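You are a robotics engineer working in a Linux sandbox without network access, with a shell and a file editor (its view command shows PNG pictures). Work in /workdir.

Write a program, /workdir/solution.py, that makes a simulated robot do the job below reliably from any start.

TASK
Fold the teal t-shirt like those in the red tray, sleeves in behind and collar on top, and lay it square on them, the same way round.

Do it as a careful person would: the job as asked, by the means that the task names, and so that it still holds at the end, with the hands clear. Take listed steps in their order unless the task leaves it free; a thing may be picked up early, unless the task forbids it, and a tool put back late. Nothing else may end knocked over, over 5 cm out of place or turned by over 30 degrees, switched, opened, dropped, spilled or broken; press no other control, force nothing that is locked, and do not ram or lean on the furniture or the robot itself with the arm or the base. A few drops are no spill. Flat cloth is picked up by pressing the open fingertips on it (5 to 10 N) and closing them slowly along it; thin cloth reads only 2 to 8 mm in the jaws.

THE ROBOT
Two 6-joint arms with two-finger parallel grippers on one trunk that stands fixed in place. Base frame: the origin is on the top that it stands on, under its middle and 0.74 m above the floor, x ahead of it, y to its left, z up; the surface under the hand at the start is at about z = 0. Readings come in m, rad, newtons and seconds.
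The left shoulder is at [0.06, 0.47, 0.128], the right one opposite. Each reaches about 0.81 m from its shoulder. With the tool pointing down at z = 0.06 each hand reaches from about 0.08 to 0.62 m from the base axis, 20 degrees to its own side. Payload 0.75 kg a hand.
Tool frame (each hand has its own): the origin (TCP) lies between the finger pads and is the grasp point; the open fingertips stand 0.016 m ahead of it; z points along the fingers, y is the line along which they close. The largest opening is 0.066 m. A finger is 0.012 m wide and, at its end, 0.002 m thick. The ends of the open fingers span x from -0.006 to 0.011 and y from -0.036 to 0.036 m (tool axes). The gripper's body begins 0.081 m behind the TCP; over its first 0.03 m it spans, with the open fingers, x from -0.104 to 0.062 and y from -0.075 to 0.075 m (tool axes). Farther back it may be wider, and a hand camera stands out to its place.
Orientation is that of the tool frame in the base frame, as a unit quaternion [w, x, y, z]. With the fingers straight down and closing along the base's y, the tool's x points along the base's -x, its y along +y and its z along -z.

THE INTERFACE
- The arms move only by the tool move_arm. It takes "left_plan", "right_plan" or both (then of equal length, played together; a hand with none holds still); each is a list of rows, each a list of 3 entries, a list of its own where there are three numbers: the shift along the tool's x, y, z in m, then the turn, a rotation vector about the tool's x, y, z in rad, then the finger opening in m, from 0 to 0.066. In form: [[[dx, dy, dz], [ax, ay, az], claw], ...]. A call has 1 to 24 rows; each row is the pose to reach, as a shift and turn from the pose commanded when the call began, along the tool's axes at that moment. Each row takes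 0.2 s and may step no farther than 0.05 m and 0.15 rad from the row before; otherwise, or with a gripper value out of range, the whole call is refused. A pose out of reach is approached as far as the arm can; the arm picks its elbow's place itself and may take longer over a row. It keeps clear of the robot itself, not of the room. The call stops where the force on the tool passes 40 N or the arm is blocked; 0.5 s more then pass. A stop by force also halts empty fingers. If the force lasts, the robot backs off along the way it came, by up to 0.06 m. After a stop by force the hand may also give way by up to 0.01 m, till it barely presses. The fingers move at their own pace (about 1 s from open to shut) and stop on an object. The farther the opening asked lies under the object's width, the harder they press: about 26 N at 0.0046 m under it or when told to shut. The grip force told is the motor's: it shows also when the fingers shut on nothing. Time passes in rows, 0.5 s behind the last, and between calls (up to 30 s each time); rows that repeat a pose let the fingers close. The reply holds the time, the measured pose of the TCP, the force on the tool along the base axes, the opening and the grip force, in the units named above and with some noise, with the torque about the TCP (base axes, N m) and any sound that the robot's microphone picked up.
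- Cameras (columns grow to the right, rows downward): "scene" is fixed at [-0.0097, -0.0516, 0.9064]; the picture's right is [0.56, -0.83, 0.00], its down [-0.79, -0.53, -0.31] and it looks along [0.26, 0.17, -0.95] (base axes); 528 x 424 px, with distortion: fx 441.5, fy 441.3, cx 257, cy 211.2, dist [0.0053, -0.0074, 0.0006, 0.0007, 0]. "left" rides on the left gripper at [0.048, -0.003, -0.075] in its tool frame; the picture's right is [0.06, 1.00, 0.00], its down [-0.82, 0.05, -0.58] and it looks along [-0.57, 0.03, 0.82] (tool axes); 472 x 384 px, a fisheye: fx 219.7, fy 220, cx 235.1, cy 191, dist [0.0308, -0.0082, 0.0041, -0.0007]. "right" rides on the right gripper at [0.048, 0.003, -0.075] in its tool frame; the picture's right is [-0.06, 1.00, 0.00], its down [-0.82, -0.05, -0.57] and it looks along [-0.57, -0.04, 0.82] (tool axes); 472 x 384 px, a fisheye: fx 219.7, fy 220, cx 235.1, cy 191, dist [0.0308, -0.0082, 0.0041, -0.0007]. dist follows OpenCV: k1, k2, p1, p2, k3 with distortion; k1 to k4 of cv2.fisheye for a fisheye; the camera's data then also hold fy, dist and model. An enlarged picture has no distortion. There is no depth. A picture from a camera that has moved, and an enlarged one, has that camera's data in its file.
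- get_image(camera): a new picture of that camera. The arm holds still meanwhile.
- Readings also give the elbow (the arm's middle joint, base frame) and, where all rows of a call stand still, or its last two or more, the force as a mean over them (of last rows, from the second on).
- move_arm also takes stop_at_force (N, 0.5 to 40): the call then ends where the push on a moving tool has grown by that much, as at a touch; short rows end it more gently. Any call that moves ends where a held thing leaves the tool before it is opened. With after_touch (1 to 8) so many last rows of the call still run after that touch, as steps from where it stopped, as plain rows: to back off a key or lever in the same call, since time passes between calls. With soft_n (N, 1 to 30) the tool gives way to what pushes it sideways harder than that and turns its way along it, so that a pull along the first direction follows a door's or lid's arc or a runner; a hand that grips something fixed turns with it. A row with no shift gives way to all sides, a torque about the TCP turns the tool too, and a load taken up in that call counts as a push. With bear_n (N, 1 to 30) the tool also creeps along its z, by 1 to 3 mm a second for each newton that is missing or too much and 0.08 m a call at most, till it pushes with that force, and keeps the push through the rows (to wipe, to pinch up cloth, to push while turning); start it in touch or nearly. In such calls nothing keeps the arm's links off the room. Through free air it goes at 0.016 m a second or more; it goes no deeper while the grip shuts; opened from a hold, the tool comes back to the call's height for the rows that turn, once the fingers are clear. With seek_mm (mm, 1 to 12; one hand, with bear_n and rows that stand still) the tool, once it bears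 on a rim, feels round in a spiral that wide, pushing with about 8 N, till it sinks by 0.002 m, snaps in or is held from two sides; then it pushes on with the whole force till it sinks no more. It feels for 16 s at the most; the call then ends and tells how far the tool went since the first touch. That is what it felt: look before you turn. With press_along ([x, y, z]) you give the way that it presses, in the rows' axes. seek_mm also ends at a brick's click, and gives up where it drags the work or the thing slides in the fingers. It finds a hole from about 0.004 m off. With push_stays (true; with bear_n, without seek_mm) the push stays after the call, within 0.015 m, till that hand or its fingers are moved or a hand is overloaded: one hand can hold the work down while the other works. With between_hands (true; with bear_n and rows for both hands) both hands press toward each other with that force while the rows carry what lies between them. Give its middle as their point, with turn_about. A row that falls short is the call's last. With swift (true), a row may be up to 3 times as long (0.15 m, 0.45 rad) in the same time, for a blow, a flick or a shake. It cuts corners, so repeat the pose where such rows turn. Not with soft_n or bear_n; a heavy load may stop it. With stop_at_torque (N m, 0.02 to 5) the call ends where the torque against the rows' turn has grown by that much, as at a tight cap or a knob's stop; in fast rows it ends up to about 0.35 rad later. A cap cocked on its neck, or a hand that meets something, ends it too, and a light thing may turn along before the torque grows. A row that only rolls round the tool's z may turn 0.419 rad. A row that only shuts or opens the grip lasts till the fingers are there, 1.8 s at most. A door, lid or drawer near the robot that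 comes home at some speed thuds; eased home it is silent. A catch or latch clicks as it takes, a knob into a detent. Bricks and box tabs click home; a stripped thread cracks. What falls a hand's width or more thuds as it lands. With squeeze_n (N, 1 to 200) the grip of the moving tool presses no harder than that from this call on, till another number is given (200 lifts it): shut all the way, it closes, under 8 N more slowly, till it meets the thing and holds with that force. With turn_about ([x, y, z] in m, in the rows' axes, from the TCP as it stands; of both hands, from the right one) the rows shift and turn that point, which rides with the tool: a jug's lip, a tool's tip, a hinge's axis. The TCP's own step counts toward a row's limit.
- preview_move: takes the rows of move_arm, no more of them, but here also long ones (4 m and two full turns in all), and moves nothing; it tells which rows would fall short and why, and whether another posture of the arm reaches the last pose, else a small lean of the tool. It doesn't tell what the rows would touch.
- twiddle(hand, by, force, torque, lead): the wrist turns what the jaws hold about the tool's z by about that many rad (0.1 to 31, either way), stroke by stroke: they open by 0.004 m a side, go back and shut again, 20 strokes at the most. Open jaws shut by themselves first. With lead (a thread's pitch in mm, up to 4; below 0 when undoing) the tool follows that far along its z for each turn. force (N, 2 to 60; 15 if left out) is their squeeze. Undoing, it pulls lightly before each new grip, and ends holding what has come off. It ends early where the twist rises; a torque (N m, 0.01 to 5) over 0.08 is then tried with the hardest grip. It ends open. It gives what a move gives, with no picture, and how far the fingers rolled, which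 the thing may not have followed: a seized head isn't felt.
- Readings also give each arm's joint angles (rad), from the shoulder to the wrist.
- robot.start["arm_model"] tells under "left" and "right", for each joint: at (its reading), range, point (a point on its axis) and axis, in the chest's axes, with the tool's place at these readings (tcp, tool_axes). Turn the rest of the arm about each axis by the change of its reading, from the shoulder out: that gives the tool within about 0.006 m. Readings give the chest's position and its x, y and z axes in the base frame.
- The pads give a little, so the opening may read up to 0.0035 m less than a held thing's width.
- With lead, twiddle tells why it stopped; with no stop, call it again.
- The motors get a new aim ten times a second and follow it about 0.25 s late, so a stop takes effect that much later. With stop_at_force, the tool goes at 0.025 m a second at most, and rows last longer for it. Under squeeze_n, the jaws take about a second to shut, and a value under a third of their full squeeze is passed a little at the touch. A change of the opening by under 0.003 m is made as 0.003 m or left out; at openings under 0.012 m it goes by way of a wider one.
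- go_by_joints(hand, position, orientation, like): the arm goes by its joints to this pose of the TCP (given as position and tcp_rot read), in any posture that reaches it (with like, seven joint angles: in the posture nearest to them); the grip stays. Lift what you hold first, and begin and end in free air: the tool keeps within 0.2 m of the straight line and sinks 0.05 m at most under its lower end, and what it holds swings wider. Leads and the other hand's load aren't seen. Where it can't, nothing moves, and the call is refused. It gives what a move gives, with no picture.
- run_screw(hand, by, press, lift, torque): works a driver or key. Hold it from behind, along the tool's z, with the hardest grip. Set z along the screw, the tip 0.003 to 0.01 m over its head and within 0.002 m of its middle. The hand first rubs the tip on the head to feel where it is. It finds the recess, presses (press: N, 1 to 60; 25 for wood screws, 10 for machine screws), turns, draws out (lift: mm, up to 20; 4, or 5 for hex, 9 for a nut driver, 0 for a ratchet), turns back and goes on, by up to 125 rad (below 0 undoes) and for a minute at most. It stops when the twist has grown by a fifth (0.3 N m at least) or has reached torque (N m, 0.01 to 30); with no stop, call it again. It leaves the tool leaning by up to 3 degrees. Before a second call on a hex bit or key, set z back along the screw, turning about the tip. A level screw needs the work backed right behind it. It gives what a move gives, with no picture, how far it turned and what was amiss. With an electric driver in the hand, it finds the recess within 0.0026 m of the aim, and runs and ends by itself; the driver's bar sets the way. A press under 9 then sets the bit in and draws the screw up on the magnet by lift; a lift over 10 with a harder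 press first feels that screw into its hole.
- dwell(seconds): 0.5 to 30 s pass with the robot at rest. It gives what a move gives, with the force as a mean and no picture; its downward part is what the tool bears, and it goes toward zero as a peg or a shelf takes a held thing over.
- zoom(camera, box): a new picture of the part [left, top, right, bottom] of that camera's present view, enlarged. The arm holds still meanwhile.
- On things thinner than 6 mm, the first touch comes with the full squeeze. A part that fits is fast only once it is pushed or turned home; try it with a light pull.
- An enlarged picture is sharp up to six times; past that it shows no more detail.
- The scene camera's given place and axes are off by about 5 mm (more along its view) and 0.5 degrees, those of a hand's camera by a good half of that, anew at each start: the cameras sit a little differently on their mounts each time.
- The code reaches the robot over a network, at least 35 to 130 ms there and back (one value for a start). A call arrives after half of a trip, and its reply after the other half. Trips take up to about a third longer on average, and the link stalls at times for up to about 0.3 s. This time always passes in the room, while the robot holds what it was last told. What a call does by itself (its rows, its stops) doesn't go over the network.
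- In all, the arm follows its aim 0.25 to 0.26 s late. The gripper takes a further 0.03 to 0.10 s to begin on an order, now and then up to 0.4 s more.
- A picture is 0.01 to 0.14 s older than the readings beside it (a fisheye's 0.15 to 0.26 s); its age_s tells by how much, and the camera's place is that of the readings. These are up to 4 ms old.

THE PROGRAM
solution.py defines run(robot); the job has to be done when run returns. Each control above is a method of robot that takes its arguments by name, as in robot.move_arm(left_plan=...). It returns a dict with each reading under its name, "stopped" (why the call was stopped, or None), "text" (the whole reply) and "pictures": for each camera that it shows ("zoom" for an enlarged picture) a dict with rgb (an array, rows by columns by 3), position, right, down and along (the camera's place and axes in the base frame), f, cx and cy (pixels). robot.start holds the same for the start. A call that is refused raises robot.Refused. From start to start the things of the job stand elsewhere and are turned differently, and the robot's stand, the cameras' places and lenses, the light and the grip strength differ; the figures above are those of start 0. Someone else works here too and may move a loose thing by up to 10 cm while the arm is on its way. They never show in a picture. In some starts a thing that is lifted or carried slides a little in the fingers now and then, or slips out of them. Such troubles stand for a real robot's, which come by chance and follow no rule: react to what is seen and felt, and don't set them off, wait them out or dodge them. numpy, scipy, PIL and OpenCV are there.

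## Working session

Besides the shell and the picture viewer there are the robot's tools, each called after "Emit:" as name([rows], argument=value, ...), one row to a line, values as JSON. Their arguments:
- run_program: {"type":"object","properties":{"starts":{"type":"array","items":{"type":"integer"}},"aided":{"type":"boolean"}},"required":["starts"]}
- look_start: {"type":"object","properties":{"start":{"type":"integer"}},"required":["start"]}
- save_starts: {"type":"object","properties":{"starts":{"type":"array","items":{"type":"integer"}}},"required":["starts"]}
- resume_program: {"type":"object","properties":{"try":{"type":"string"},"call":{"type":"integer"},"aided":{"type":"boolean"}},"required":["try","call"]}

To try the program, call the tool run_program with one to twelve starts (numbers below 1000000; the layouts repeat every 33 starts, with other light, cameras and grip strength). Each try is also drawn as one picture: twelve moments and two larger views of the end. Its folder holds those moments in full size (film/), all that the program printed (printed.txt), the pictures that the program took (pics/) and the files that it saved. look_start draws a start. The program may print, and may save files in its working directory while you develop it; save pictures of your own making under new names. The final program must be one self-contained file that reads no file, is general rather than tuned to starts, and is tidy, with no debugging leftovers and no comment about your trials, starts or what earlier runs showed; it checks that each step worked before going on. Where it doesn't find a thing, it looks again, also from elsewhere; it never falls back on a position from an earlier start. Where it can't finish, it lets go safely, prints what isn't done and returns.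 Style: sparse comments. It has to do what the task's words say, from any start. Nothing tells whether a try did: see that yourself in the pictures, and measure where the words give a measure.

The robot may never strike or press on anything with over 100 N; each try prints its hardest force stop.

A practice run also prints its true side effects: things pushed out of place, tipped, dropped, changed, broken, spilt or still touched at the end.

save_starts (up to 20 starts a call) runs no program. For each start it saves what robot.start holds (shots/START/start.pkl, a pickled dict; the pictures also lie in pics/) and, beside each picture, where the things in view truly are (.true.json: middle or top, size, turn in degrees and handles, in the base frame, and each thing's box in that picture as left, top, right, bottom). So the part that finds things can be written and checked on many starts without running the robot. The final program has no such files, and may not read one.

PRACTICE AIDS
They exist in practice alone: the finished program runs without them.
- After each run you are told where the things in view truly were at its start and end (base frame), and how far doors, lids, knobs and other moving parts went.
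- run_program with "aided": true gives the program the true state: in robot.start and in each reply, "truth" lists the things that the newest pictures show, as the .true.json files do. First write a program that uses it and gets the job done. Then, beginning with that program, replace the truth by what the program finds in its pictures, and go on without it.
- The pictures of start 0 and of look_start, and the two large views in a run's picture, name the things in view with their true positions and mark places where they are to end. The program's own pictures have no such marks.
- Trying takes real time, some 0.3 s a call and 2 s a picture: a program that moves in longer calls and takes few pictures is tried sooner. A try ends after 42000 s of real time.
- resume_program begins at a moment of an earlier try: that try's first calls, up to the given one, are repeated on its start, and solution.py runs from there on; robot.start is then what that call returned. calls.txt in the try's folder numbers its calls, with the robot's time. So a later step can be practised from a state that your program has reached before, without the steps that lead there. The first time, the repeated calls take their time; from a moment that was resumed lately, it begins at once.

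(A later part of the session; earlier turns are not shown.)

```bash
cd /workdir; cat src/job.py; cat exp/common2.py exp/e8.py
```

```text
FOLD, HEM_FOLD = 0.09, 0.087
BITE, JAWS = 0.024, 0.032
GRAB = np.array([0.08, 0.142])


def by_side(first, second, leftward=(0, 1)):
    """Deals two things, each beginning with a place, to the left and the right hand."""
    return dict(zip(HANDS, sorted((first, second), key=lambda thing: -thing[0] @ leftward)))


def nearer(p):
    return "left" if p[1] > 0 else "right"


def arc(start, end, rise, low):
    return [(at(start + (end - start) * (1 - np.cos(t)) / 2, low * t / np.pi + rise * np.sin(t)), None)
            for t in np.linspace(0, np.pi, 9)[1:]]


def over(frame, *way):
    """A way for both hands along the frame's middle line, from (up, height) or (up, height, tilt)."""
    return [(frame.point((0, up)), height, wrap(frame.turn, np.pi), sum(tilt)) for up, height, *tilt in way]


def side_edge(view, frame, side, up):
    return side * frame.local(view.edge(frame.point((0, up)), side * frame.across))[0]


def hem_edge(view, frame, across):
    return frame.local(view.edge(frame.point((across, 0.05)), -frame.up))[1]


class Job(Hands):
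    tray = home = None

    def find_tray(self):
        """Finds the tray anew, with its frame pointing to the pile's collars; gives the picture."""
        self.park()
        scene = self.picture("scene")
        spots = [(0.34, 0.3), (0.25, -0.25), (0.36, 0.0)]
        rim = rim_points(scene)
        if self.tray is not None:
            spots.insert(0, self.tray.origin)
        elif len(rim) > 60:
            spots.insert(0, cv2.minAreaRect(rim.astype(np.float32))[0])
        for spot in map(np.array, spots):
            for _ in range(2):
                self.park([hand for hand in HANDS if hand != nearer(spot)])
                frame, picture, share = fit_tray([self.peer(nearer(spot), spot, 0.35), scene])
                if frame is None:
                    break
                expected = self.tray is not None and np.linalg.norm(frame.origin - self.tray.origin) < 0.06 \
                    and abs(wrap(frame.turn - self.tray.turn, np.pi)) < 0.4
                if share > (0.25 if expected else 0.5):
                    ends = [frame, Frame(frame.origin, frame.turn + np.pi)]
                    self.tray = max(ends, key=lambda end: neckline(picture, end, PILE_TOP)[0]
                                    if self.tray is None else end.up @ self.tray.up)
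                    terr(self.tray)  #DEV
                    return picture
                spot = frame.origin
        raise Setback("the red tray was not found")

    def slide_tray(self, goal, slack=0.025):
        """Slides the tray to goal by the rim at its collar end."""
        for _ in range(9):
            picture, turn = self.find_tray(), wrap(goal.turn - self.tray.turn)
            if np.linalg.norm(goal.origin - self.tray.origin) < slack and abs(turn) < 7 * slack:
                return picture
            hand, turn = nearer(self.tray.origin), np.clip(turn + np.clip(turn / 3, -0.08, 0.08), -1.15, 1.15)
            grab = max(GRAB, GRAB * [-1, 1], key=lambda p: np.linalg.norm(self.tray.point(p) - SHOULDER[hand][:2]))
            rot = pinch_pose(hand, self.tray.point(grab), self.tray.up)
            if rot is None:
                break

            def pose(share, height, claw=None):
                frame = Frame(self.tray.origin + share * (goal.origin - self.tray.origin), self.tray.turn + share * turn)
                turned_rot = spin([0, 0, share * turn]) @ rot
                return at(frame.point(grab), height) - turned_rot @ TIP, turned_rot, claw

            self.move({hand: [pose(0, 0.14, 0.032), pose(0, 0.09)]})
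            rim = rim_points(self.picture(hand))
            if len(rim) < 30 or np.percentile(np.abs(beyond(self.tray, TRAY, rim)), 60) > 0.016:
                continue
            if self.home is None:
                self.home = self.tray
            self.move({hand: [pose(0, 0.03), pose(0, 0.001)]}, step=0.03)
            self.move({hand: [(self.place(hand) + [0, 0, 0.001], None, None)]})
            self.grip([hand], 0.0)
            if self.holding([hand]):
                self.move({hand: [pose(share, 0.006) for share in (0, 0.25, 0.5, 0.75, 1)]}, step=0.025)
                self.tray = Frame(goal.origin, self.tray.turn + turn)
            self.release([hand], 0.018)
        raise Setback("the tray could not be slid into place")

    def spread(self, view, lay):
        """Lifts the heap by its two far ends, draws it taut and lays it away from the robot."""
        spots, cloth = [], GRID[view.shape]
        for end in find_ends(view):
            inward = unit(cloth[np.linalg.norm(cloth - end, axis=1) < 0.04].mean(axis=0) - end)
            spots.append((end + 0.024 * inward, along(angle(inward) + np.pi / 2)))
        self.pinch(view, by_side(*spots), 0.04, clear=0.13, lean=0.15)
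        gap, yaws = np.linalg.norm(spots[0][0] - spots[1][0]), dict.fromkeys(HANDS, 0.0)
        self.tow(gap, yaws, over(lay, (0.15, 0.2), (0.06, 0.4)))
        while gap < 0.425:
            gap += 0.04 if gap < 0.37 else 0.02
            self.tow(gap, yaws, over(lay, (0.06, 0.4)))
            if np.linalg.norm(self.aim["left"] - self.aim["right"]) \
                    - np.linalg.norm(self.place("left") - self.place("right")) > 0.019:
                break
        self.tow(gap - 0.015, yaws, over(lay, (0.055, 0.35), (0.09, 0.28), (0.17, 0.18), (0.345, 0.014)))
        self.release(HANDS, 0.04)

    def lay_by_hem(self, view, frame, way, leftward=(0, 1)):
        """Hangs the shirt by the corners of its hem and lays it down along the way."""
        outline, spots = frame.local(view.outline), []
        for side in (1, -1):
            corner = outline[np.argmax(outline @ [side, -1])]
            up = hem_edge(view, frame, corner[0] - side * 0.02) + 0.008
            across = side_edge(view, frame, side, up + 0.02) - (0.021 - JAWS / 2)
            spots.append((frame.point((side * across, up)), frame.across))
        self.pinch(view, by_side(*spots, leftward), JAWS)
        facing, yaws = self.grasp_line()
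        self.tow(2 * HALF - 0.034, yaws, [(frame.point((0, 0.14)), 0.2, facing, 0)] + way)
        self.release(HANDS)

    def flatten(self, lay, side):
        """Brings the shirt flat and face down with its hem at lay; gives the view and its frame."""
        leftward = (0, 1)
        for i in range(7):
            view = look(self, f's{i}', 0.004 if i else 0.008)
            frame, share = find_hem(view)
            log('hem', share)  #DEV
            if share < 0.7:
                self.spread(view, lay)
                continue
            whole = fit(view, frame, np.r_[HEM_PART, TOP_PART])
            flat = np.percentile(misfit(view, whole, TOP_PART), 70) < 0.012 and abs(wrap(whole.turn - lay.turn)) < 0.25
            sun = view.layer(lambda picture: colours(picture)["yellow"])[view.depth > 0.03].sum() * CELL ** 2
            log('flat', np.percentile(misfit(view, whole, TOP_PART), 70), 'sun', sun, whole.origin, whole.turn)  #DEV
            if flat and sun > 0.0004:
                self.lay_by_hem(view, frame, [(np.array([0.31, -side * y]), z, side * np.pi / 2, 0) for y, z in (
                    (0.05, 0.475), (0.19, 0.44), (0.19, 0.3), (0.11, 0.14), (0.02, 0.04), (-0.04, 0.008))])
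                leftward = (side, 0)
            elif flat and np.linalg.norm(whole.origin - lay.origin) < 0.04:
                return view, whole
            else:
                self.lay_by_hem(view, frame, over(lay, (0.3, 0.475), (0.44, 0.445), (0.4, 0.345), (0.24, 0.155),
                                                  (0.08, 0.035), (0.008, 0.008)), leftward)
                leftward = (0, 1)
        raise Setback("the shirt could not be laid flat")

    def fold_side(self, view, frame, side):
        """Turns one side over by its sleeve and its corner of the hem."""
        near, far = HANDS[::side]
        sleeve, corner = side_edge(view, frame, side, 0.29), side_edge(view, frame, side, 0.03) - 0.017
        low = hem_edge(view, frame, side * corner) + BITE - JAWS / 2
        spots = {near: (frame.point((side * (sleeve - BITE + JAWS / 2), 0.29)), frame.across),
                 far: (frame.point((side * corner, low)), frame.up)}
        ends = {near: frame.point((side * (2 * FOLD - sleeve + BITE + 0.012), 0.29)),
                far: frame.point((side * (2 * HEM_FOLD - corner + 0.012), low))}
        offsets = self.pinch(view, spots, JAWS)
        self.carry({hand: arc(self.tip(hand)[:2], ends[hand] + offsets[hand],
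                              V['rise'] * np.linalg.norm(ends[hand] - spots[hand][0]), 0.014) for hand in HANDS}, step=0.035)
        self.release(HANDS, 0.02)

    def fold_up(self, view, frame):
        """Lifts the hem, which draws the shirt nearer, and lays it on the shoulders."""
        strip = rectangle(view.outline, frame.turn)[0]
        strip = Frame(strip.point((0, strip.local(frame.origin)[1])), strip.turn)
        spots = []
        for side in (1, -1):
            across = side * (side_edge(view, strip, side, 0.035) - 0.024)
            spots.append((strip.point((across, hem_edge(view, strip, across) + BITE - JAWS / 2)), strip.up))
        gap = np.linalg.norm(spots[0][0] - spots[1][0])
        offsets = self.pinch(view, by_side(*spots), JAWS, lean=0.48, skew=np.clip(2 * strip.origin[1], -0.22, 0.22))
        self.carry({hand: [(at(self.tip(hand), 0.1), None), (at(self.tip(hand), V['lift']), None)] for hand in HANDS}, step=0.035)
        top = np.percentile(strip.local(View(self.picture("scene")).outline)[:, 1], 99)
        log('top', top, np.percentile(strip.local(view.outline)[:, 1], 99), 'gap', gap)  #DEV
        end = top - V['short']
        self.carry({hand: [(at(strip.point((SIDE[hand] * gap / 2, end - back)) + offsets[hand], z), None)
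                           for back, z in ((0.19, 0.16), (0.1, 0.125), (0.03, 0.07), (0, 0.026))] for hand in HANDS}, step=0.04)
        self.release(HANDS, 0.022)

    def lay_on_pile(self, view, frame):
        """Lifts the bundle by its open end, so that it turns over as it is drawn onto the pile."""
        bundle, (width, length) = rectangle(view.outline, frame.turn)
        log('bundle', bundle.origin, np.degrees(bundle.turn), width, length)  #DEV
        gap, lean = 0.13, 0.55
        if V['grasp'] == 'open':
            spots = [(view.edge(bundle.point((across, 0)), bundle.up) - 0.011 * bundle.up, bundle.up) for across in (gap / 2, -gap / 2)]
            self.pinch(view, by_side(*spots), 0.05, lean=lean, tilt=V['tilt'] * at(bundle.across, 0))
            lift = [(0.085, 0.06, V['tilt']), (0.02, 0.17, 0), (0, PILE_TOP + 0.24, 0)]
            way = [(-0.12, 0.24, 0), (-0.105, 0.175, -0.1), (-0.03, 0.125, -0.3), (0.04, 0.06, -0.45), (0.075, 0.02, -0.5)]
        else:
            spots = [(view.edge(bundle.point((across, 0)), -bundle.up) + 0.008 * bundle.up, bundle.up) for across in (gap / 2, -gap / 2)]
            self.pinch(view, by_side(*spots), 0.04, lean=lean)
            lift = [(-0.08, 0.06), (-0.01, 0.17), (0, PILE_TOP + 0.26)]
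            way = [(0.15, 0.26, 0), (0.125, 0.19, 0), (0.03, 0.13, 0), (-0.045, 0.055, 0), (-0.075, 0.018, 0)]
        gap = np.linalg.norm((self.place("left") + self.rot["left"] @ TIP - self.place("right") - self.rot["right"] @ TIP)[:2]) + 0.002
        yaws = {hand: -SIDE[hand] * np.pi / 2 for hand in HANDS}
        self.tow(gap, yaws, over(bundle, *lift), lean, step=0.04)
        shot(self, 'scene', 'air')  #DEV
        for hand in HANDS: shot(self, hand, 'hang')  #DEV
        self.tow(gap, yaws, over(self.tray, *[(up, PILE_TOP + z, tilt) for up, z, tilt in way]), lean, step=0.035)
        for hand in HANDS: shot(self, hand, 'laid')  #DEV
        self.release(HANDS, 0.03)

    def inspect(self, picture):
        view = View(picture, PILE_TOP + 0.012)
        shirt, size = rectangle(view.outline, self.tray.turn)
        log('INSPECT', self.tray.local(shirt.origin), np.degrees(wrap(shirt.turn - self.tray.turn)).round(1), size,
            beyond(self.tray, PILE, view.outline).max().round(3), neckline(picture, self.tray, PILE_TOP + 0.02), len(view.cut), truth())
        final(self)

    def work(self):
        self.find_tray()
        side = 1 if self.tray.origin[1] > 0 else -1
        lay = Frame((0.11, -side * 0.055), 0)
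        room = (side * self.tray.point(TRAY / 2 * [[1, 1], [1, -1], [-1, 1], [-1, -1]])[:, 1]).min()
        if room < 0.19 or self.tray.up[0] > -0.7:
            self.slide_tray(Frame((np.clip(self.tray.origin[0], 0.33, 0.38), side * 0.35), np.pi), 0.035)
        view, frame = self.flatten(lay, side)
        for s in (1, -1):
            self.fold_side(view, frame, s)
            view = look(self, f'f{s}', 0.006)
            log('  edges', s, np.array([side_edge(view, frame, s, up) for up in (0.025, 0.1, 0.2, 0.29, 0.37)]))
        self.fold_up(view, frame)
        look(self, 'folded', 0.012)
        self.slide_tray(Frame((0.32, side * 0.19), np.pi))
        self.lay_on_pile(look(self, 'bundle', 0.012), frame)
        self.inspect(self.find_tray())
        self.inspect(self.slide_tray(self.home))


V={}
def terr(fr):
    t=truth('tray')
    if t: log('  TRAY err',1000*(fr.origin-t['centre'][:2]),np.degrees(wrap(fr.turn-np.radians(t['yaw']+90))).round(1),t['centre'],t['yaw'])
def look(A,name,h=0.004):
    view=A.survey(h); log('LOOK',name,round(view.area,4),len(view.pictures),{k:v for k,v in (truth() or {}).items() if k in('own_corners','neck','top_z','lies_open')}); keep(A,{'pictures':{'scene':{k:v for k,v in view.pictures[0].items() if k!='masks'}},'truth':_D['truth']},'V'+name); _D['calls']-=1; return view
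def final(A):
    A.park(); c=shot(A,'scene','end'); u,v=pixels(c,np.array([at(A.tray.point(p),z) for p in TRAY/2*[[1,1],[1,-1],[-1,1],[-1,-1]] for z in(0,.07)]))
    box=[max(u.min()-12,0),max(v.min()-12,0),min(u.max()+12,527),min(v.max()+12,423)]
    if box[2]-box[0]>60 and box[3]-box[1]>60: shot(A,'scene','Zend',box)
def pick(T,table):
    return table[min(table,key=lambda k:np.hypot(k[0]-T[0]['centre'][0],k[1]-T[0]['centre'][1]))]
def run(robot):
    A=Job(robot); T=robot.start['truth']; _D['truth']=T
    V.update(zip(('rise','lift','short','grasp','tilt'),pick(T,{(.306,-.06):(.3,.2,.045,'open',.15),(.257,-.01):(.3,.2,.045,'open',0),(.323,-.08):(.36,.2,.045,'open',.3),(.348,-.02):(.3,.14,.06,'fold',0),(.269,.01):(.36,.17,.045,'open',.2),(.225,.06):(.3,.2,.045,'open',.15)}))); log(V)
    try: A.work()
    except Setback as e:
        log('SETBACK',e,A.reading['text']); print('setback',e); A.grip(HANDS,0.04); look(A,'fail')
    A.park()
```

```bash
cd /workdir; ls runs/014_start128 runs/014_start128/film | head -100; cat tmp/pk.py; tail -40 runs/014_start128/log.txt | cut -c1-220
```

```text
runs/014_start128:
calls.txt
film
film.png
log.txt
pics
printed.txt
r001_scene.pkl
r002_left.pkl
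r003_scene.pkl
r004_Vs0.pkl
r005_left.pkl
r006_right.pkl
r007_shut.pkl
r008_shut.pkl
r009_scene.pkl
r010_Vs1.pkl
r011_left.pkl
r012_right.pkl
r013_shut.pkl
r014_shut.pkl
r015_scene.pkl
r016_Vs2.pkl
r017_left.pkl
r018_right.pkl
r019_shut.pkl
r020_shut.pkl
r021_scene.pkl
r022_Vf1.pkl
r023_right.pkl
r024_left.pkl
r025_shut.pkl
r026_shut.pkl
r027_scene.pkl
r028_Vf-1.pkl
r029_left.pkl
r030_right.pkl
r031_shut.pkl
r032_shut.pkl
r033_scene.pkl
r034_scene.pkl
r035_Vfolded.pkl
r036_scene.pkl
r037_left.pkl
r038_left.pkl
r039_scene.pkl
r040_left.pkl
r041_scene.pkl
r042_Vbundle.pkl
r043_left.pkl
r044_right.pkl
r045_shut.pkl
r046_shut.pkl
r047_air.pkl
r048_hang.pkl
r049_hang.pkl
r050_laid.pkl
r051_laid.pkl
r052_scene.pkl
r053_left.pkl
r054_end.pkl
r055_Zend.pkl
r056_scene.pkl
r057_left.pkl
r058_left.pkl
r059_scene.pkl
r060_left.pkl
r061_end.pkl
r062_Zend.pkl
solution.py

runs/014_start128/film:
00_0s.png
01_19s.png
02_33s.png
03_53s.png
04_69s.png
05_85s.png
06_100s.png
07_109s.png
08_125s.png
09_150s.png
10_160s.png
11_180s.png
import sys,glob; sys.path.insert(0,'/workdir/tmp')
from rect import *
# pk.py cols scale run:a-b,c ...
ims=[]
for a in sys.argv[3:]:
    run,sel=a.split(':'); 
    for s in sel.split(','):
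        if s[0].isdigit():
            lo,hi=(s.split('-')*2)[:2]; fs=[f for i in range(int(lo),int(hi)+1) for f in glob.glob(f'/workdir/runs/{run}/r{i:03d}_*.pkl')]
        else: fs=sorted(glob.glob(f'/workdir/runs/{run}/r*_{s}.pkl'))
        for f in fs:
            c,r=load(f); im=cv2.resize(c['rgb'][:,:,::-1],None,fx=float(sys.argv[2])*472/c['rgb'].shape[1],fy=float(sys.argv[2])*472/c['rgb'].shape[1],interpolation=cv2.INTER_AREA); cv2.putText(im,f.split('runs/')[1][:-4],(3,13),0,0.45,(255,255,255),1); ims.append(im)
sheet(ims,int(sys.argv[1]),'/workdir/tmp/v.png')
  pic48 call112 hang
  pic49 call113 hang
  mv114 t=144.8 w=3174 n=20  | l [0.378, 0.289, 0.081] e[-6, -2, 1] r1 F[-4, 0, 1] g5.8/13 | r [0.388, 0.142, 0.08] e[-3, 0, 1] r1 F[-5, -8, 1] g6.4/17
  pic50 call115 laid
  pic51 call116 laid
  mv117 t=150.5 w=3335 n=1  | l [0.382, 0.289, 0.08] e[-3, -2, 1] r0 F[0, 0, 0] g29.8/0 | r [0.391, 0.143, 0.08] e[0, 0, 2] r0 F[-3, -4, 1] g30.4/0
  mv118 t=151.4 w=3357 n=2  | l [0.381, 0.31, 0.108] e[-2, -2, -6] r1 F[0, -1, -3] g29.8/0 | r [0.388, 0.117, 0.092] e[-1, 1, -16] r1 F[6, 8, -1] g30.4/0
  mv119 t=155.0 w=3378 n=15  | l [0.249, 0.478, 0.195] e[-1, -2, -5] r1 F[1, 0, -2] g29.8/0 | r [0.246, -0.517, 0.196] e[-4, 3, -4] r1 F[-1, 0, -2] g30.4/0
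  pic52 call120 scene
  mv121 t=157.1 w=3385 n=7  | l [0.298, 0.23, 0.349] e[-2, 2, -1] r0 F[-3, 2, -4] g65.9/0
  pic53 call122 left
  tray [0.315 0.21 ] 183.4 [-0.027  0.825  1.038  0.388  0.662 -1.242 -0.245  0.245 -0.169 -0.388 -0.662  0.738] [240, 254] 0.49
  TRAY err [ 1.462 -4.428] 0.4 [0.314, 0.214, 0.007] 93.0
INSPECT [0.007 0.009] -0.6 [0.186 0.218] 0.022 (np.float32(0.029660607), (np.float64(0.012000000000000031), np.float64(0.08600000000000002))) 0 {'name': 'teal t-shirt', 'centre': [0.312, 0.205, 0.057], 'corners': [[0.397
  mv123 t=159.5 w=3393 n=7  | l [0.249, 0.478, 0.199] e[-1, -2, -1] r1 F[2, 0, 1] g65.9/0
  pic54 call124 end
  pic55 call125 Zend
  pic56 call126 scene
  mv127 t=161.8 w=3402 n=7  | l [0.301, 0.226, 0.351] e[-1, 2, 1] r0 F[-4, 2, -4] g65.9/0
  pic57 call128 left
  tray [0.316 0.211] 183.3 [ 0.043  0.767  0.922  0.288  0.505 -0.972 -0.136  0.179 -0.161 -0.287 -0.505  0.547] [238, 254] 0.49
  TRAY err [ 2.236 -2.908] 0.3 [0.314, 0.214, 0.007] 93.0
  mv129 t=164.1 w=3408 n=7  | l [0.181, 0.118, 0.112] e[2, -1, 6] r1 F[0, 0, 1] g32.3/0
  pic58 call130 left
  mv131 t=165.4 w=3420 n=3  | l [0.18, 0.116, 0.023] e[1, -3, 6] r1 F[-1, -1, 4] g32.3/0
  mv132 t=166.2 w=3437 n=1  | l [0.18, 0.116, 0.025] e[0, 1, 0] r0 F[-1, 2, 0] g32.3/0
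  mv133 t=168.9 w=3494 n=1  | l [0.181, 0.116, 0.025] e[0, 0, 1] r2 F[-1, 2, 0] g3.8/16
  mv134 t=170.9 w=3524 n=7  | l [0.249, 0.243, 0.026] e[0, -8, 4] r1 F[0, -5, 7] g3.8/17
  mv135 t=171.9 w=3541 n=1  | l [0.251, 0.247, 0.024] e[2, -4, 2] r1 F[0, -1, 0] g17.9/0
  mv136 t=172.8 w=3562 n=2  | l [0.247, 0.252, 0.057] e[-2, 0, -5] r1 F[0, -1, -2] g17.9/0
  mv137 t=175.8 w=3579 n=12  | l [0.248, 0.478, 0.195] e[-2, -2, -5] r1 F[1, 0, -2] g17.9/0
  pic59 call138 scene
  mv139 t=177.5 w=3584 n=5  | l [0.358, 0.364, 0.348] e[-1, 2, -2] r1 F[-3, 1, -4] g65.6/0
  pic60 call140 left
  tray [0.37  0.351] 11.1 [-0.31   0.922  0.76   0.205 -0.069 -1.118 -0.014  0.47   0.026 -0.205  0.069 -0.142] [235, 156] 0.48
  TRAY err [-2.295 -1.814] 0.1 [0.372, 0.353, 0.007] 101.0
INSPECT [0.009 0.007] 0.1 [0.188 0.217] 0.026 (np.float32(0.033408172), (np.float64(0.016000000000000035), np.float64(0.08600000000000002))) 8 {'name': 'teal t-shirt', 'centre': [0.37, 0.343, 0.057], 'corners': [[0.442, 
  mv141 t=179.6 w=3590 n=5  | l [0.25, 0.477, 0.201] e[0, -3, 1] r1 F[4, 0, 2] g65.6/0
  pic61 call142 end
  pic62 call143 Zend
```

```bash
cd /workdir; rm -f tmp/v.png; python3 tmp/pk.py 3 1.1 014_start128:28,42,45-51,55,62
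```

```text
(no output)
```

View /workdir/tmp/v.png

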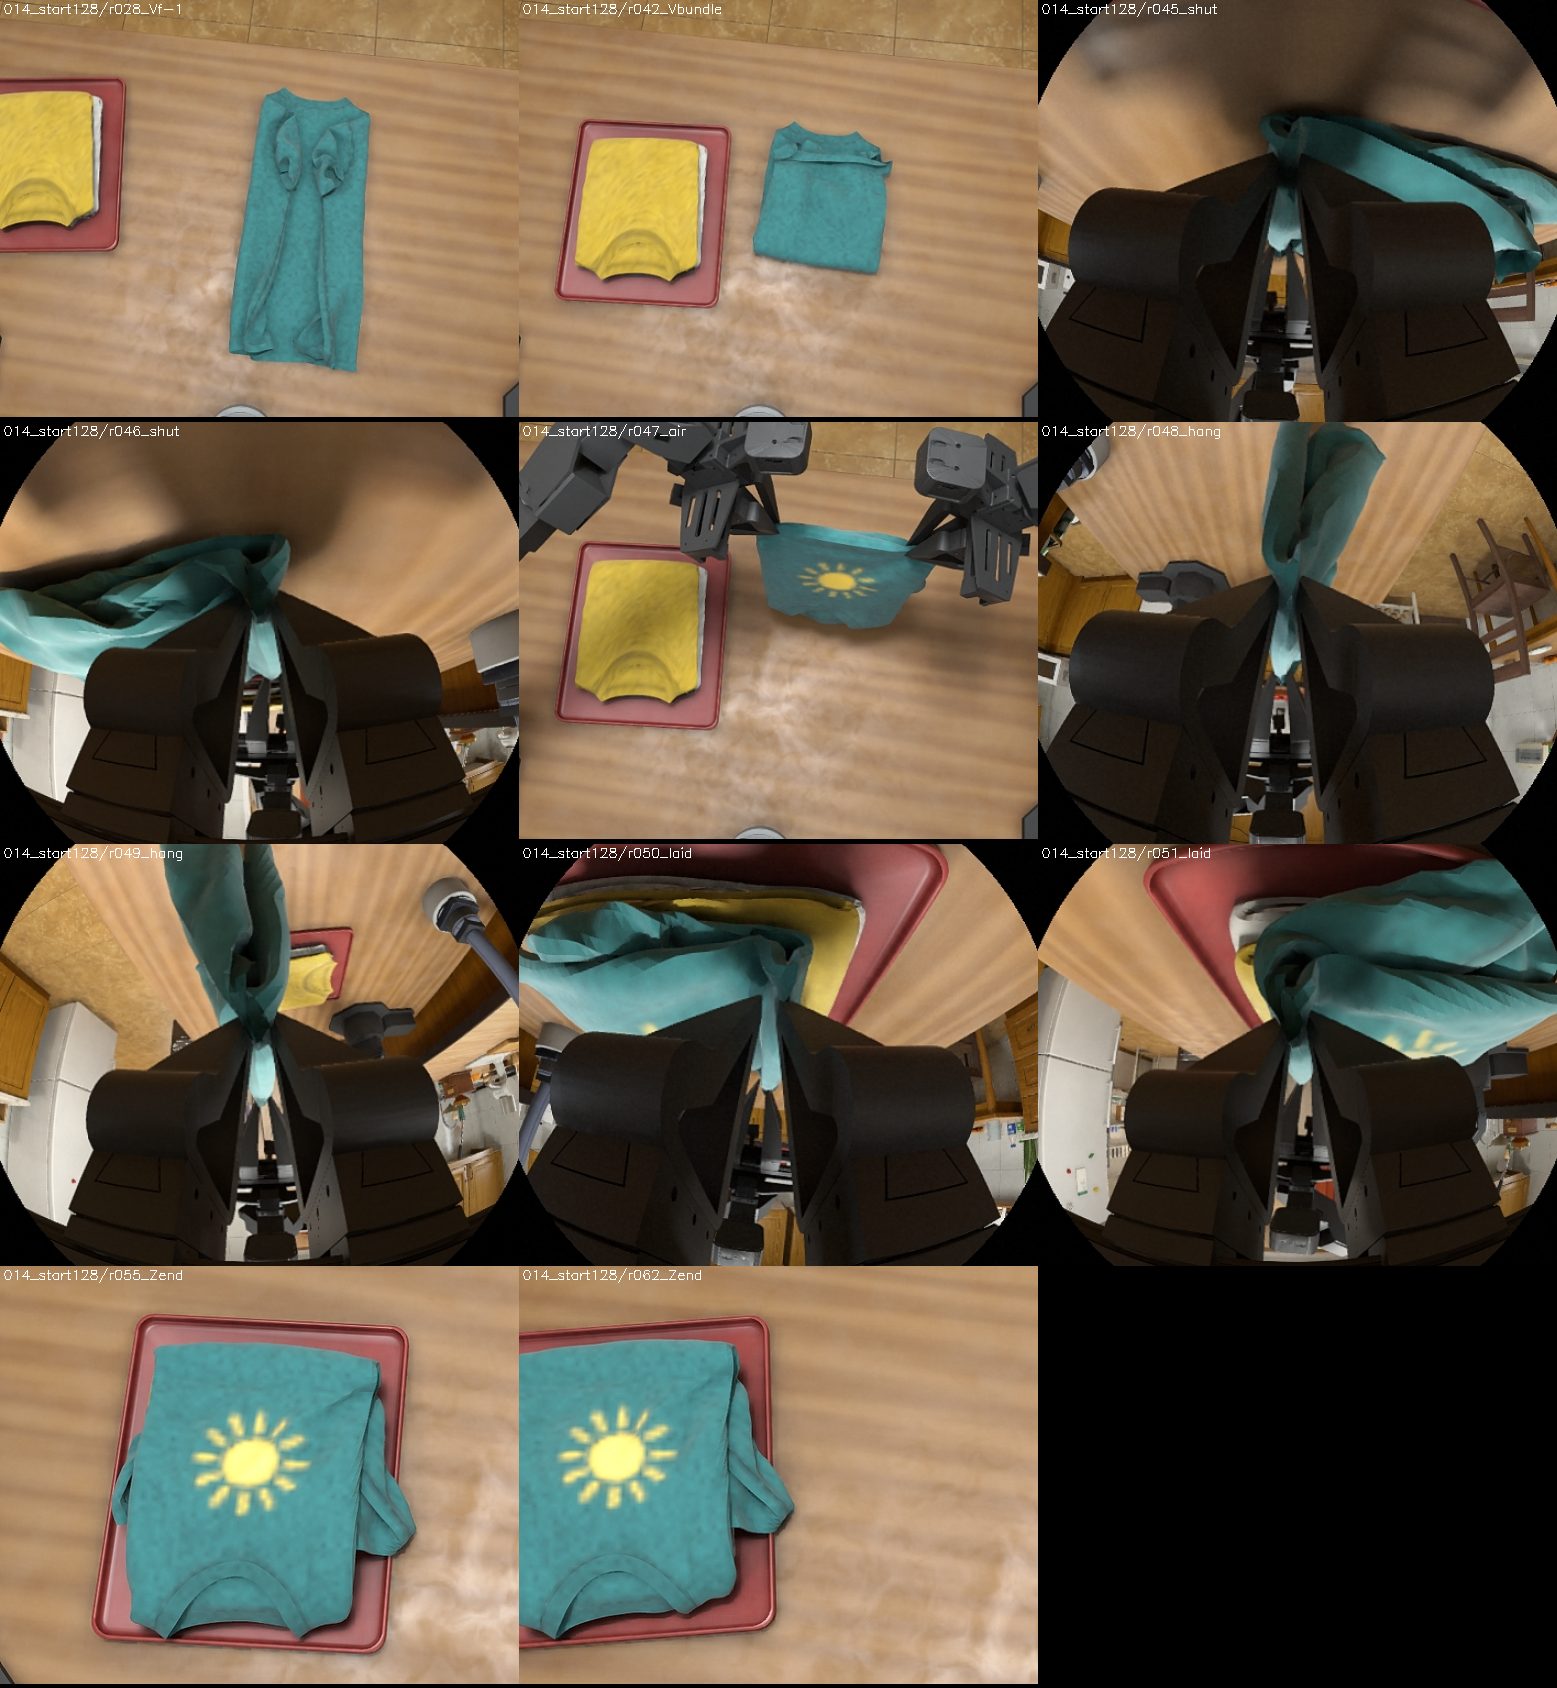

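```bash
cd /workdir; for s in 103 129 116; do ls runs/014_start$s | grep -E "bundle|shut|hang|laid|Zend|air" | tail -12 | tr '\n' ' '; echo; done
```

```text
r036_shut.pkl r037_shut.pkl r062_Vbundle.pkl r065_shut.pkl r066_shut.pkl r067_air.pkl r068_hang.pkl r069_hang.pkl r070_laid.pkl r071_laid.pkl r075_Zend.pkl r082_Zend.pkl 
r042_shut.pkl r043_shut.pkl r053_Vbundle.pkl r056_shut.pkl r057_shut.pkl r058_air.pkl r059_hang.pkl r060_hang.pkl r061_laid.pkl r062_laid.pkl r066_Zend.pkl r074_Zend.pkl 
r036_shut.pkl r037_shut.pkl r047_Vbundle.pkl r050_shut.pkl r051_shut.pkl r052_air.pkl r053_hang.pkl r054_hang.pkl r055_laid.pkl r056_laid.pkl r060_Zend.pkl r070_Zend.pkl 
```

```bash
cd /workdir; rm -f tmp/v.png; python3 tmp/pk.py 4 0.9 014_start103:62,65,66,67,68,70,71,75 014_start129:53,56,57,58,59,61,62,66
```

```text
(no output)
```

View /workdir/tmp/v.png

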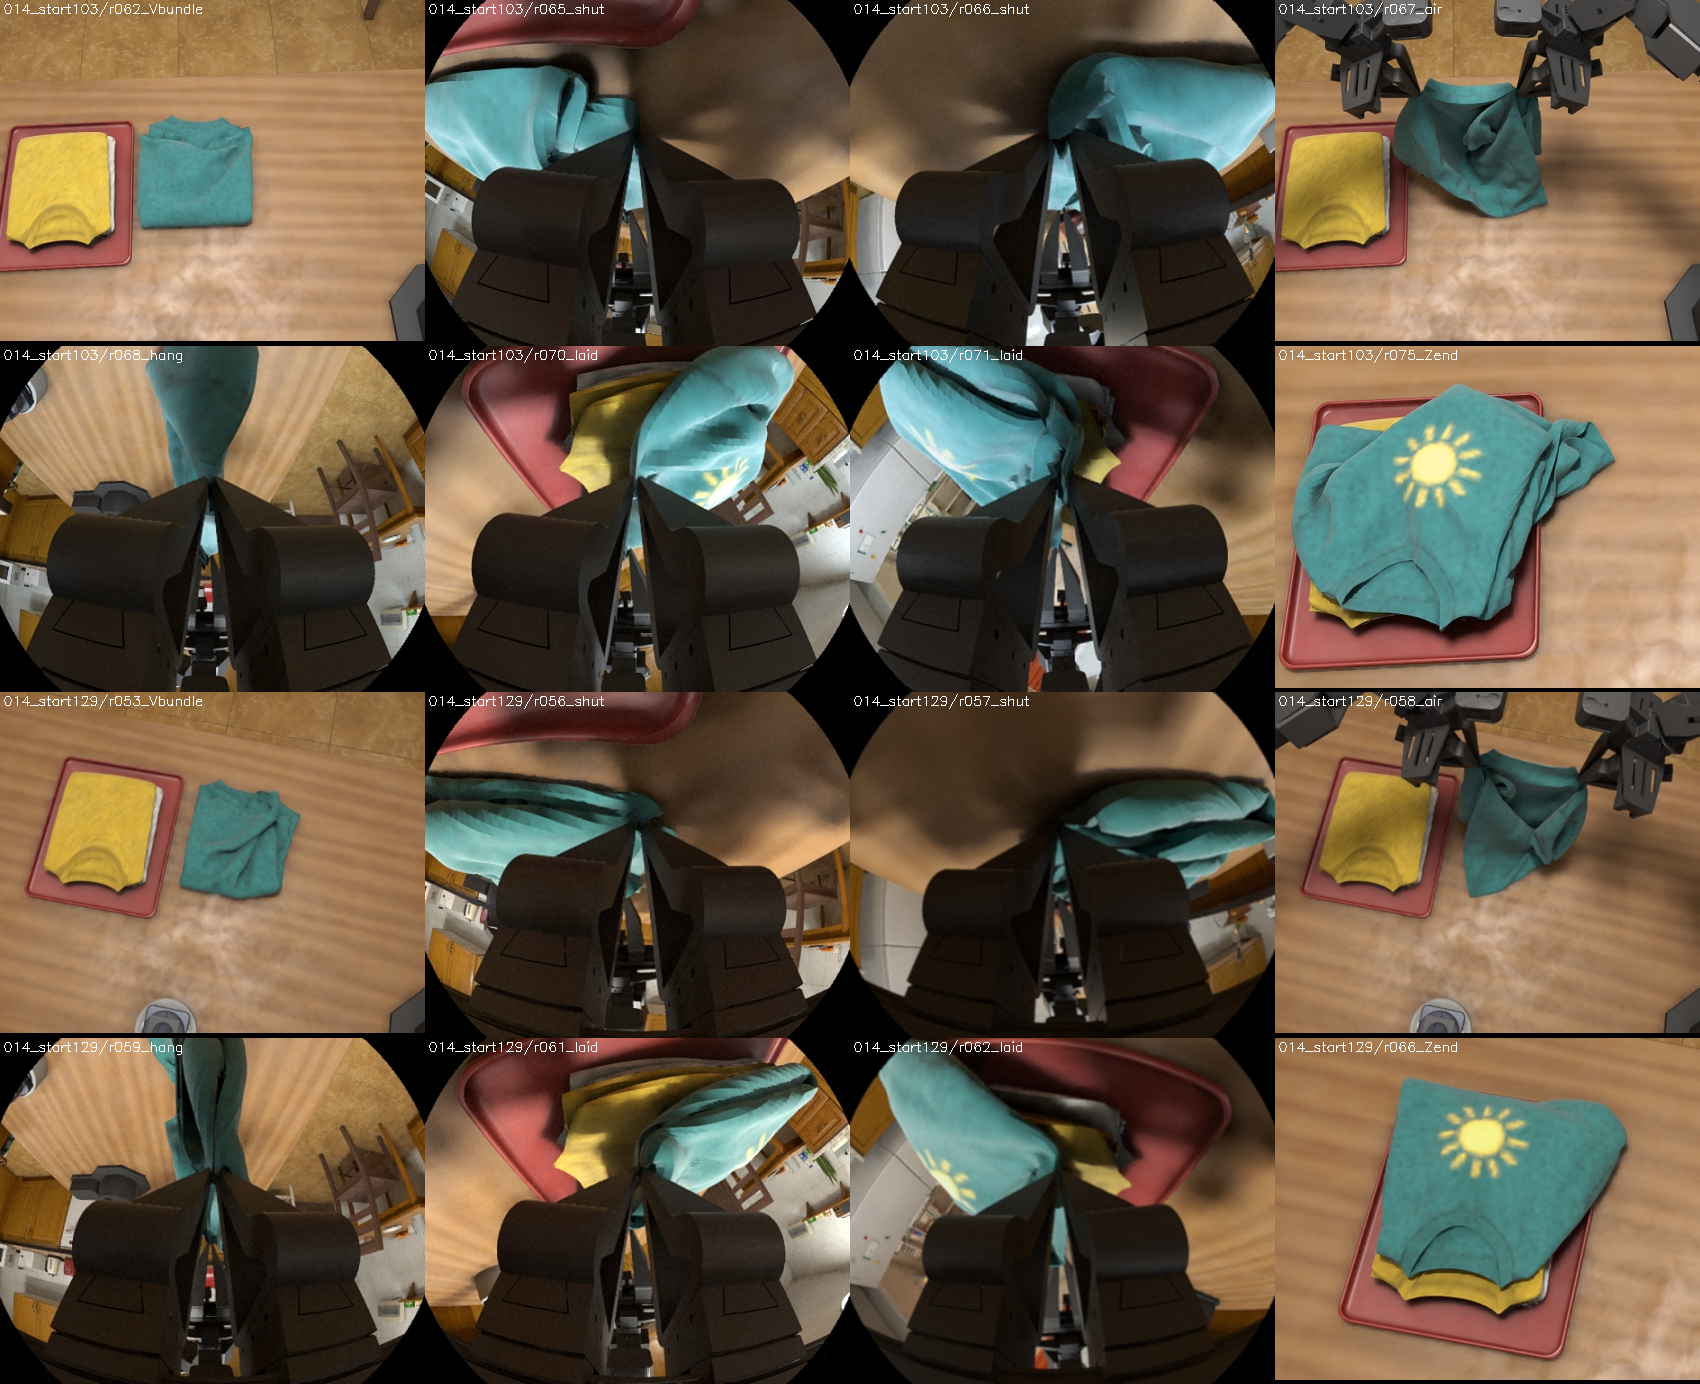

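```bash
cd /workdir; rm -f tmp/v.png; cat tmp/sh.py; for s in 128 103 129 116; do ls runs/014_start$s | grep -E "_V" | tr '\n' ' '; echo; done; python3 tmp/sh.py '014_start128,014_start103,014_start129,014_start116' 'Vs2,Vf1,Vf-1,Vbundle' 4 0.0014
```

```text
import sys; sys.path.insert(0,'/workdir/tmp')
from rect import *
# usage: sh.py rundirglob pattern cols res [y0 y1]
run=sys.argv[1]; pat=sys.argv[2]; cols=int(sys.argv[3]); res=float(sys.argv[4]) if len(sys.argv)>4 else 0.002
k=dict(y0=float(sys.argv[5]),y1=float(sys.argv[6])) if len(sys.argv)>5 else {}
ims=[]
for r in run.split(','):
  for d in sorted(glob.glob(f'/workdir/runs/{r}'),key=lambda d:int(d.split('start')[-1])):
    fs=sorted(set(f for p in pat.split(',') for f in glob.glob(f'{d}/r*_{p}.pkl')))
    ims+=[draw(f,res=res,**k) for f in fs]
sheet(ims,cols,'/workdir/tmp/v.png'); print(len(ims))
r004_Vs0.pkl r010_Vs1.pkl r016_Vs2.pkl r022_Vf1.pkl r028_Vf-1.pkl r035_Vfolded.pkl r042_Vbundle.pkl 
r009_Vs0.pkl r015_Vs1.pkl r021_Vs2.pkl r027_Vf1.pkl r033_Vf-1.pkl r040_Vfolded.pkl r062_Vbundle.pkl 
r015_Vs0.pkl r021_Vs1.pkl r027_Vs2.pkl r033_Vf1.pkl r039_Vf-1.pkl r046_Vfolded.pkl r053_Vbundle.pkl 
r009_Vs0.pkl r015_Vs1.pkl r021_Vs2.pkl r027_Vf1.pkl r033_Vf-1.pkl r040_Vfolded.pkl r047_Vbundle.pkl 
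16
```

View /workdir/tmp/v.png

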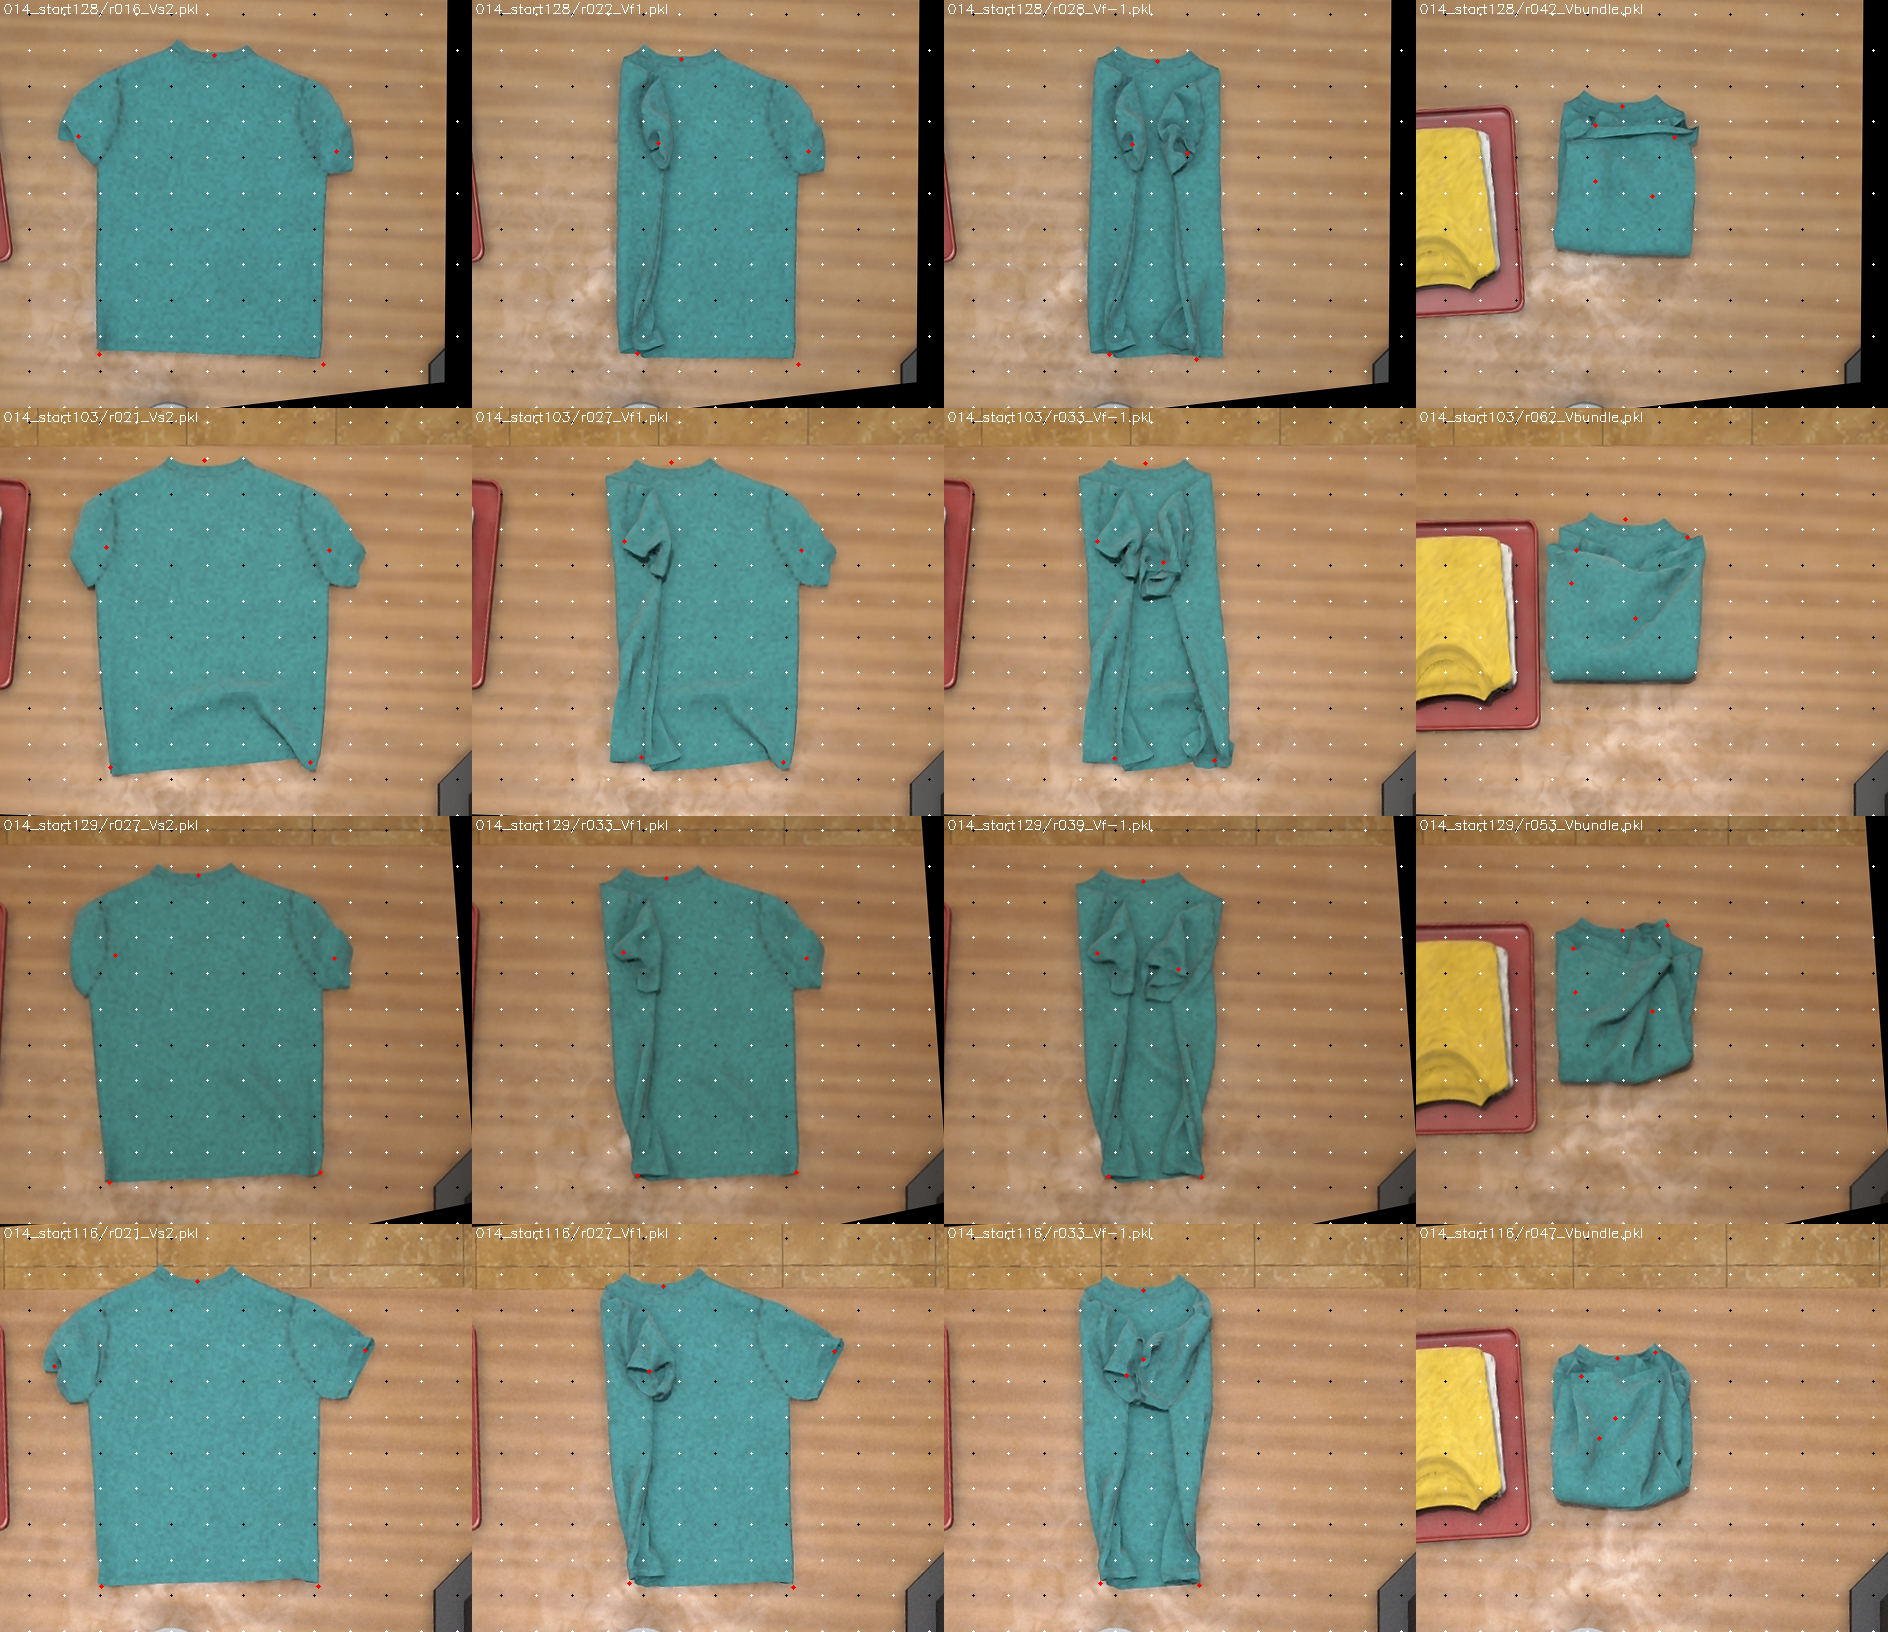

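```bash
cd /workdir; rm -f tmp/v.png; for d in runs/011_* runs/013_* runs/012_*; do echo $d $(ls $d | grep -E "_V" | sed 's/r[0-9]*_//; s/.pkl//' | tr '\n' ' '); done; python3 tmp/sh.py '013_*,011_*' 'Vf-1,Vf2,Vfolded,Vside-1' 5 0.0016
```

```text
runs/011_start17 Vheap Vs1 Vs2 Vfl0 Vfr0 Vfr1 Vfail
runs/011_start23 Vheap Vs1 Vs2 Vfl0 Vfl1 Vfr0 Vbundle
runs/011_start28 Vheap Vs1 Vfail
runs/011_start29 Vheap Vs1 Vfail
runs/011_start4 Vheap Vs1 Vs2 Vfl0 Vfl1 Vfr0 Vfr1 Vfail
runs/011_start9 Vheap Vs1 Vs2 Vfl0 Vfl1 Vfr0 Vfr1 Vbundle Vend
runs/013_start15 Vheap Vs1 Vfail
runs/013_start17 Vheap Vs1 Vs2 Vf1_0 Vf1_1 Vf-1_0 Vf-1_1 Vf-1_2 Vfolded Vbundle Vfail
runs/013_start28 Vheap Vs1 Vs2 Vf1_0 Vf-1_0 Vfolded Vbundle Vfail
runs/013_start29 Vheap Vs1 Vs2 Vf1_0 Vf1_1 Vf1_2 Vf-1_0 Vfolded Vbundle Vfail
runs/013_start4 Vheap Vs1 Vs2 Vf1_0 Vf1_1 Vf-1_0 Vfolded Vbundle Vfail
runs/013_start9 Vheap Vs1 Vs2 Vf1_0 Vf-1_0 Vf-1_1 Vf-1_2 Vfail
runs/012_start20
runs/012_start23
runs/012_start26
runs/012_start28
runs/012_start31
runs/012_start8
4
```

```bash
cd /workdir; rm -f tmp/v.png; python3 tmp/sh.py '013_start28,013_start29,013_start4,013_start17,013_start9' 'Vs2,Vf1_*,Vf-1_*,Vfolded' 7 0.0024; grep -n "def fold_side" -A28 old/src013/job.py
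```

```text
27
128:    def fold_side(self, view, frame, side, up):
129-        """Takes the side's edge at up and turns it over the fold line."""
130-        edge = side_edge(view, frame, side, up)
131-        start = frame.point((side * (edge - BITE + JAWS / 2), up))
132-        end = frame.point((side * (2 * FOLD - edge + BITE + 0.012), up + (0.06 * 2 * (edge - BITE - FOLD) if up > 0.2 else 0)))
133-        hand = "left" if side * frame.across[1] > 0 else "right"
134-        offset = self.pinch(view, {hand: (start, frame.across)}, JAWS)[hand]
135-        try:
136-            self.carry({hand: arc(self.tip(hand)[:2], end + offset, V['rise'] * np.linalg.norm(end - start), 0.014)}, step=0.035)
137-        finally:
138-            self.release([hand], 0.02)
139-
140-    def fold_up(self, view, frame):
141-        """Lays the hem on the shoulders."""
142-        strip, (width, _) = rectangle(view.outline, frame.turn)
143-        top = np.percentile(strip.local(view.outline)[:, 1], 99)
144-        spots = [(view.edge(strip.point((across, 0)), -strip.up) + (BITE - JAWS / 2) * strip.up, strip.up)
145-                 for across in (width / 2 - 0.024, 0.024 - width / 2)]
146-        spots = by_side(*spots)
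147-        offsets = self.pinch(view, spots, JAWS, lean=0.48, skew=np.clip(2 * strip.origin[1], -0.22, 0.22))
148-        self.carry({hand: arc(self.tip(hand)[:2], strip.point((strip.local(spots[hand][0])[0], top - 0.055)) + offsets[hand],
149-                              0.14, 0.024) for hand in HANDS}, step=0.04)
150-        self.release(HANDS, 0.022, 0.025 * strip.up if V['stroke'] else None)
151-
152-    def lay_on_pile(self, view, frame):
153-        """Lifts the bundle by its fold, so that it turns over as it is drawn onto the pile."""
154-        bundle, (width, length) = rectangle(view.outline, frame.turn)
155-        log('bundle', bundle.origin, np.degrees(bundle.turn), width, length)  #DEV
156-        if V['grasp'] == 'along':
```

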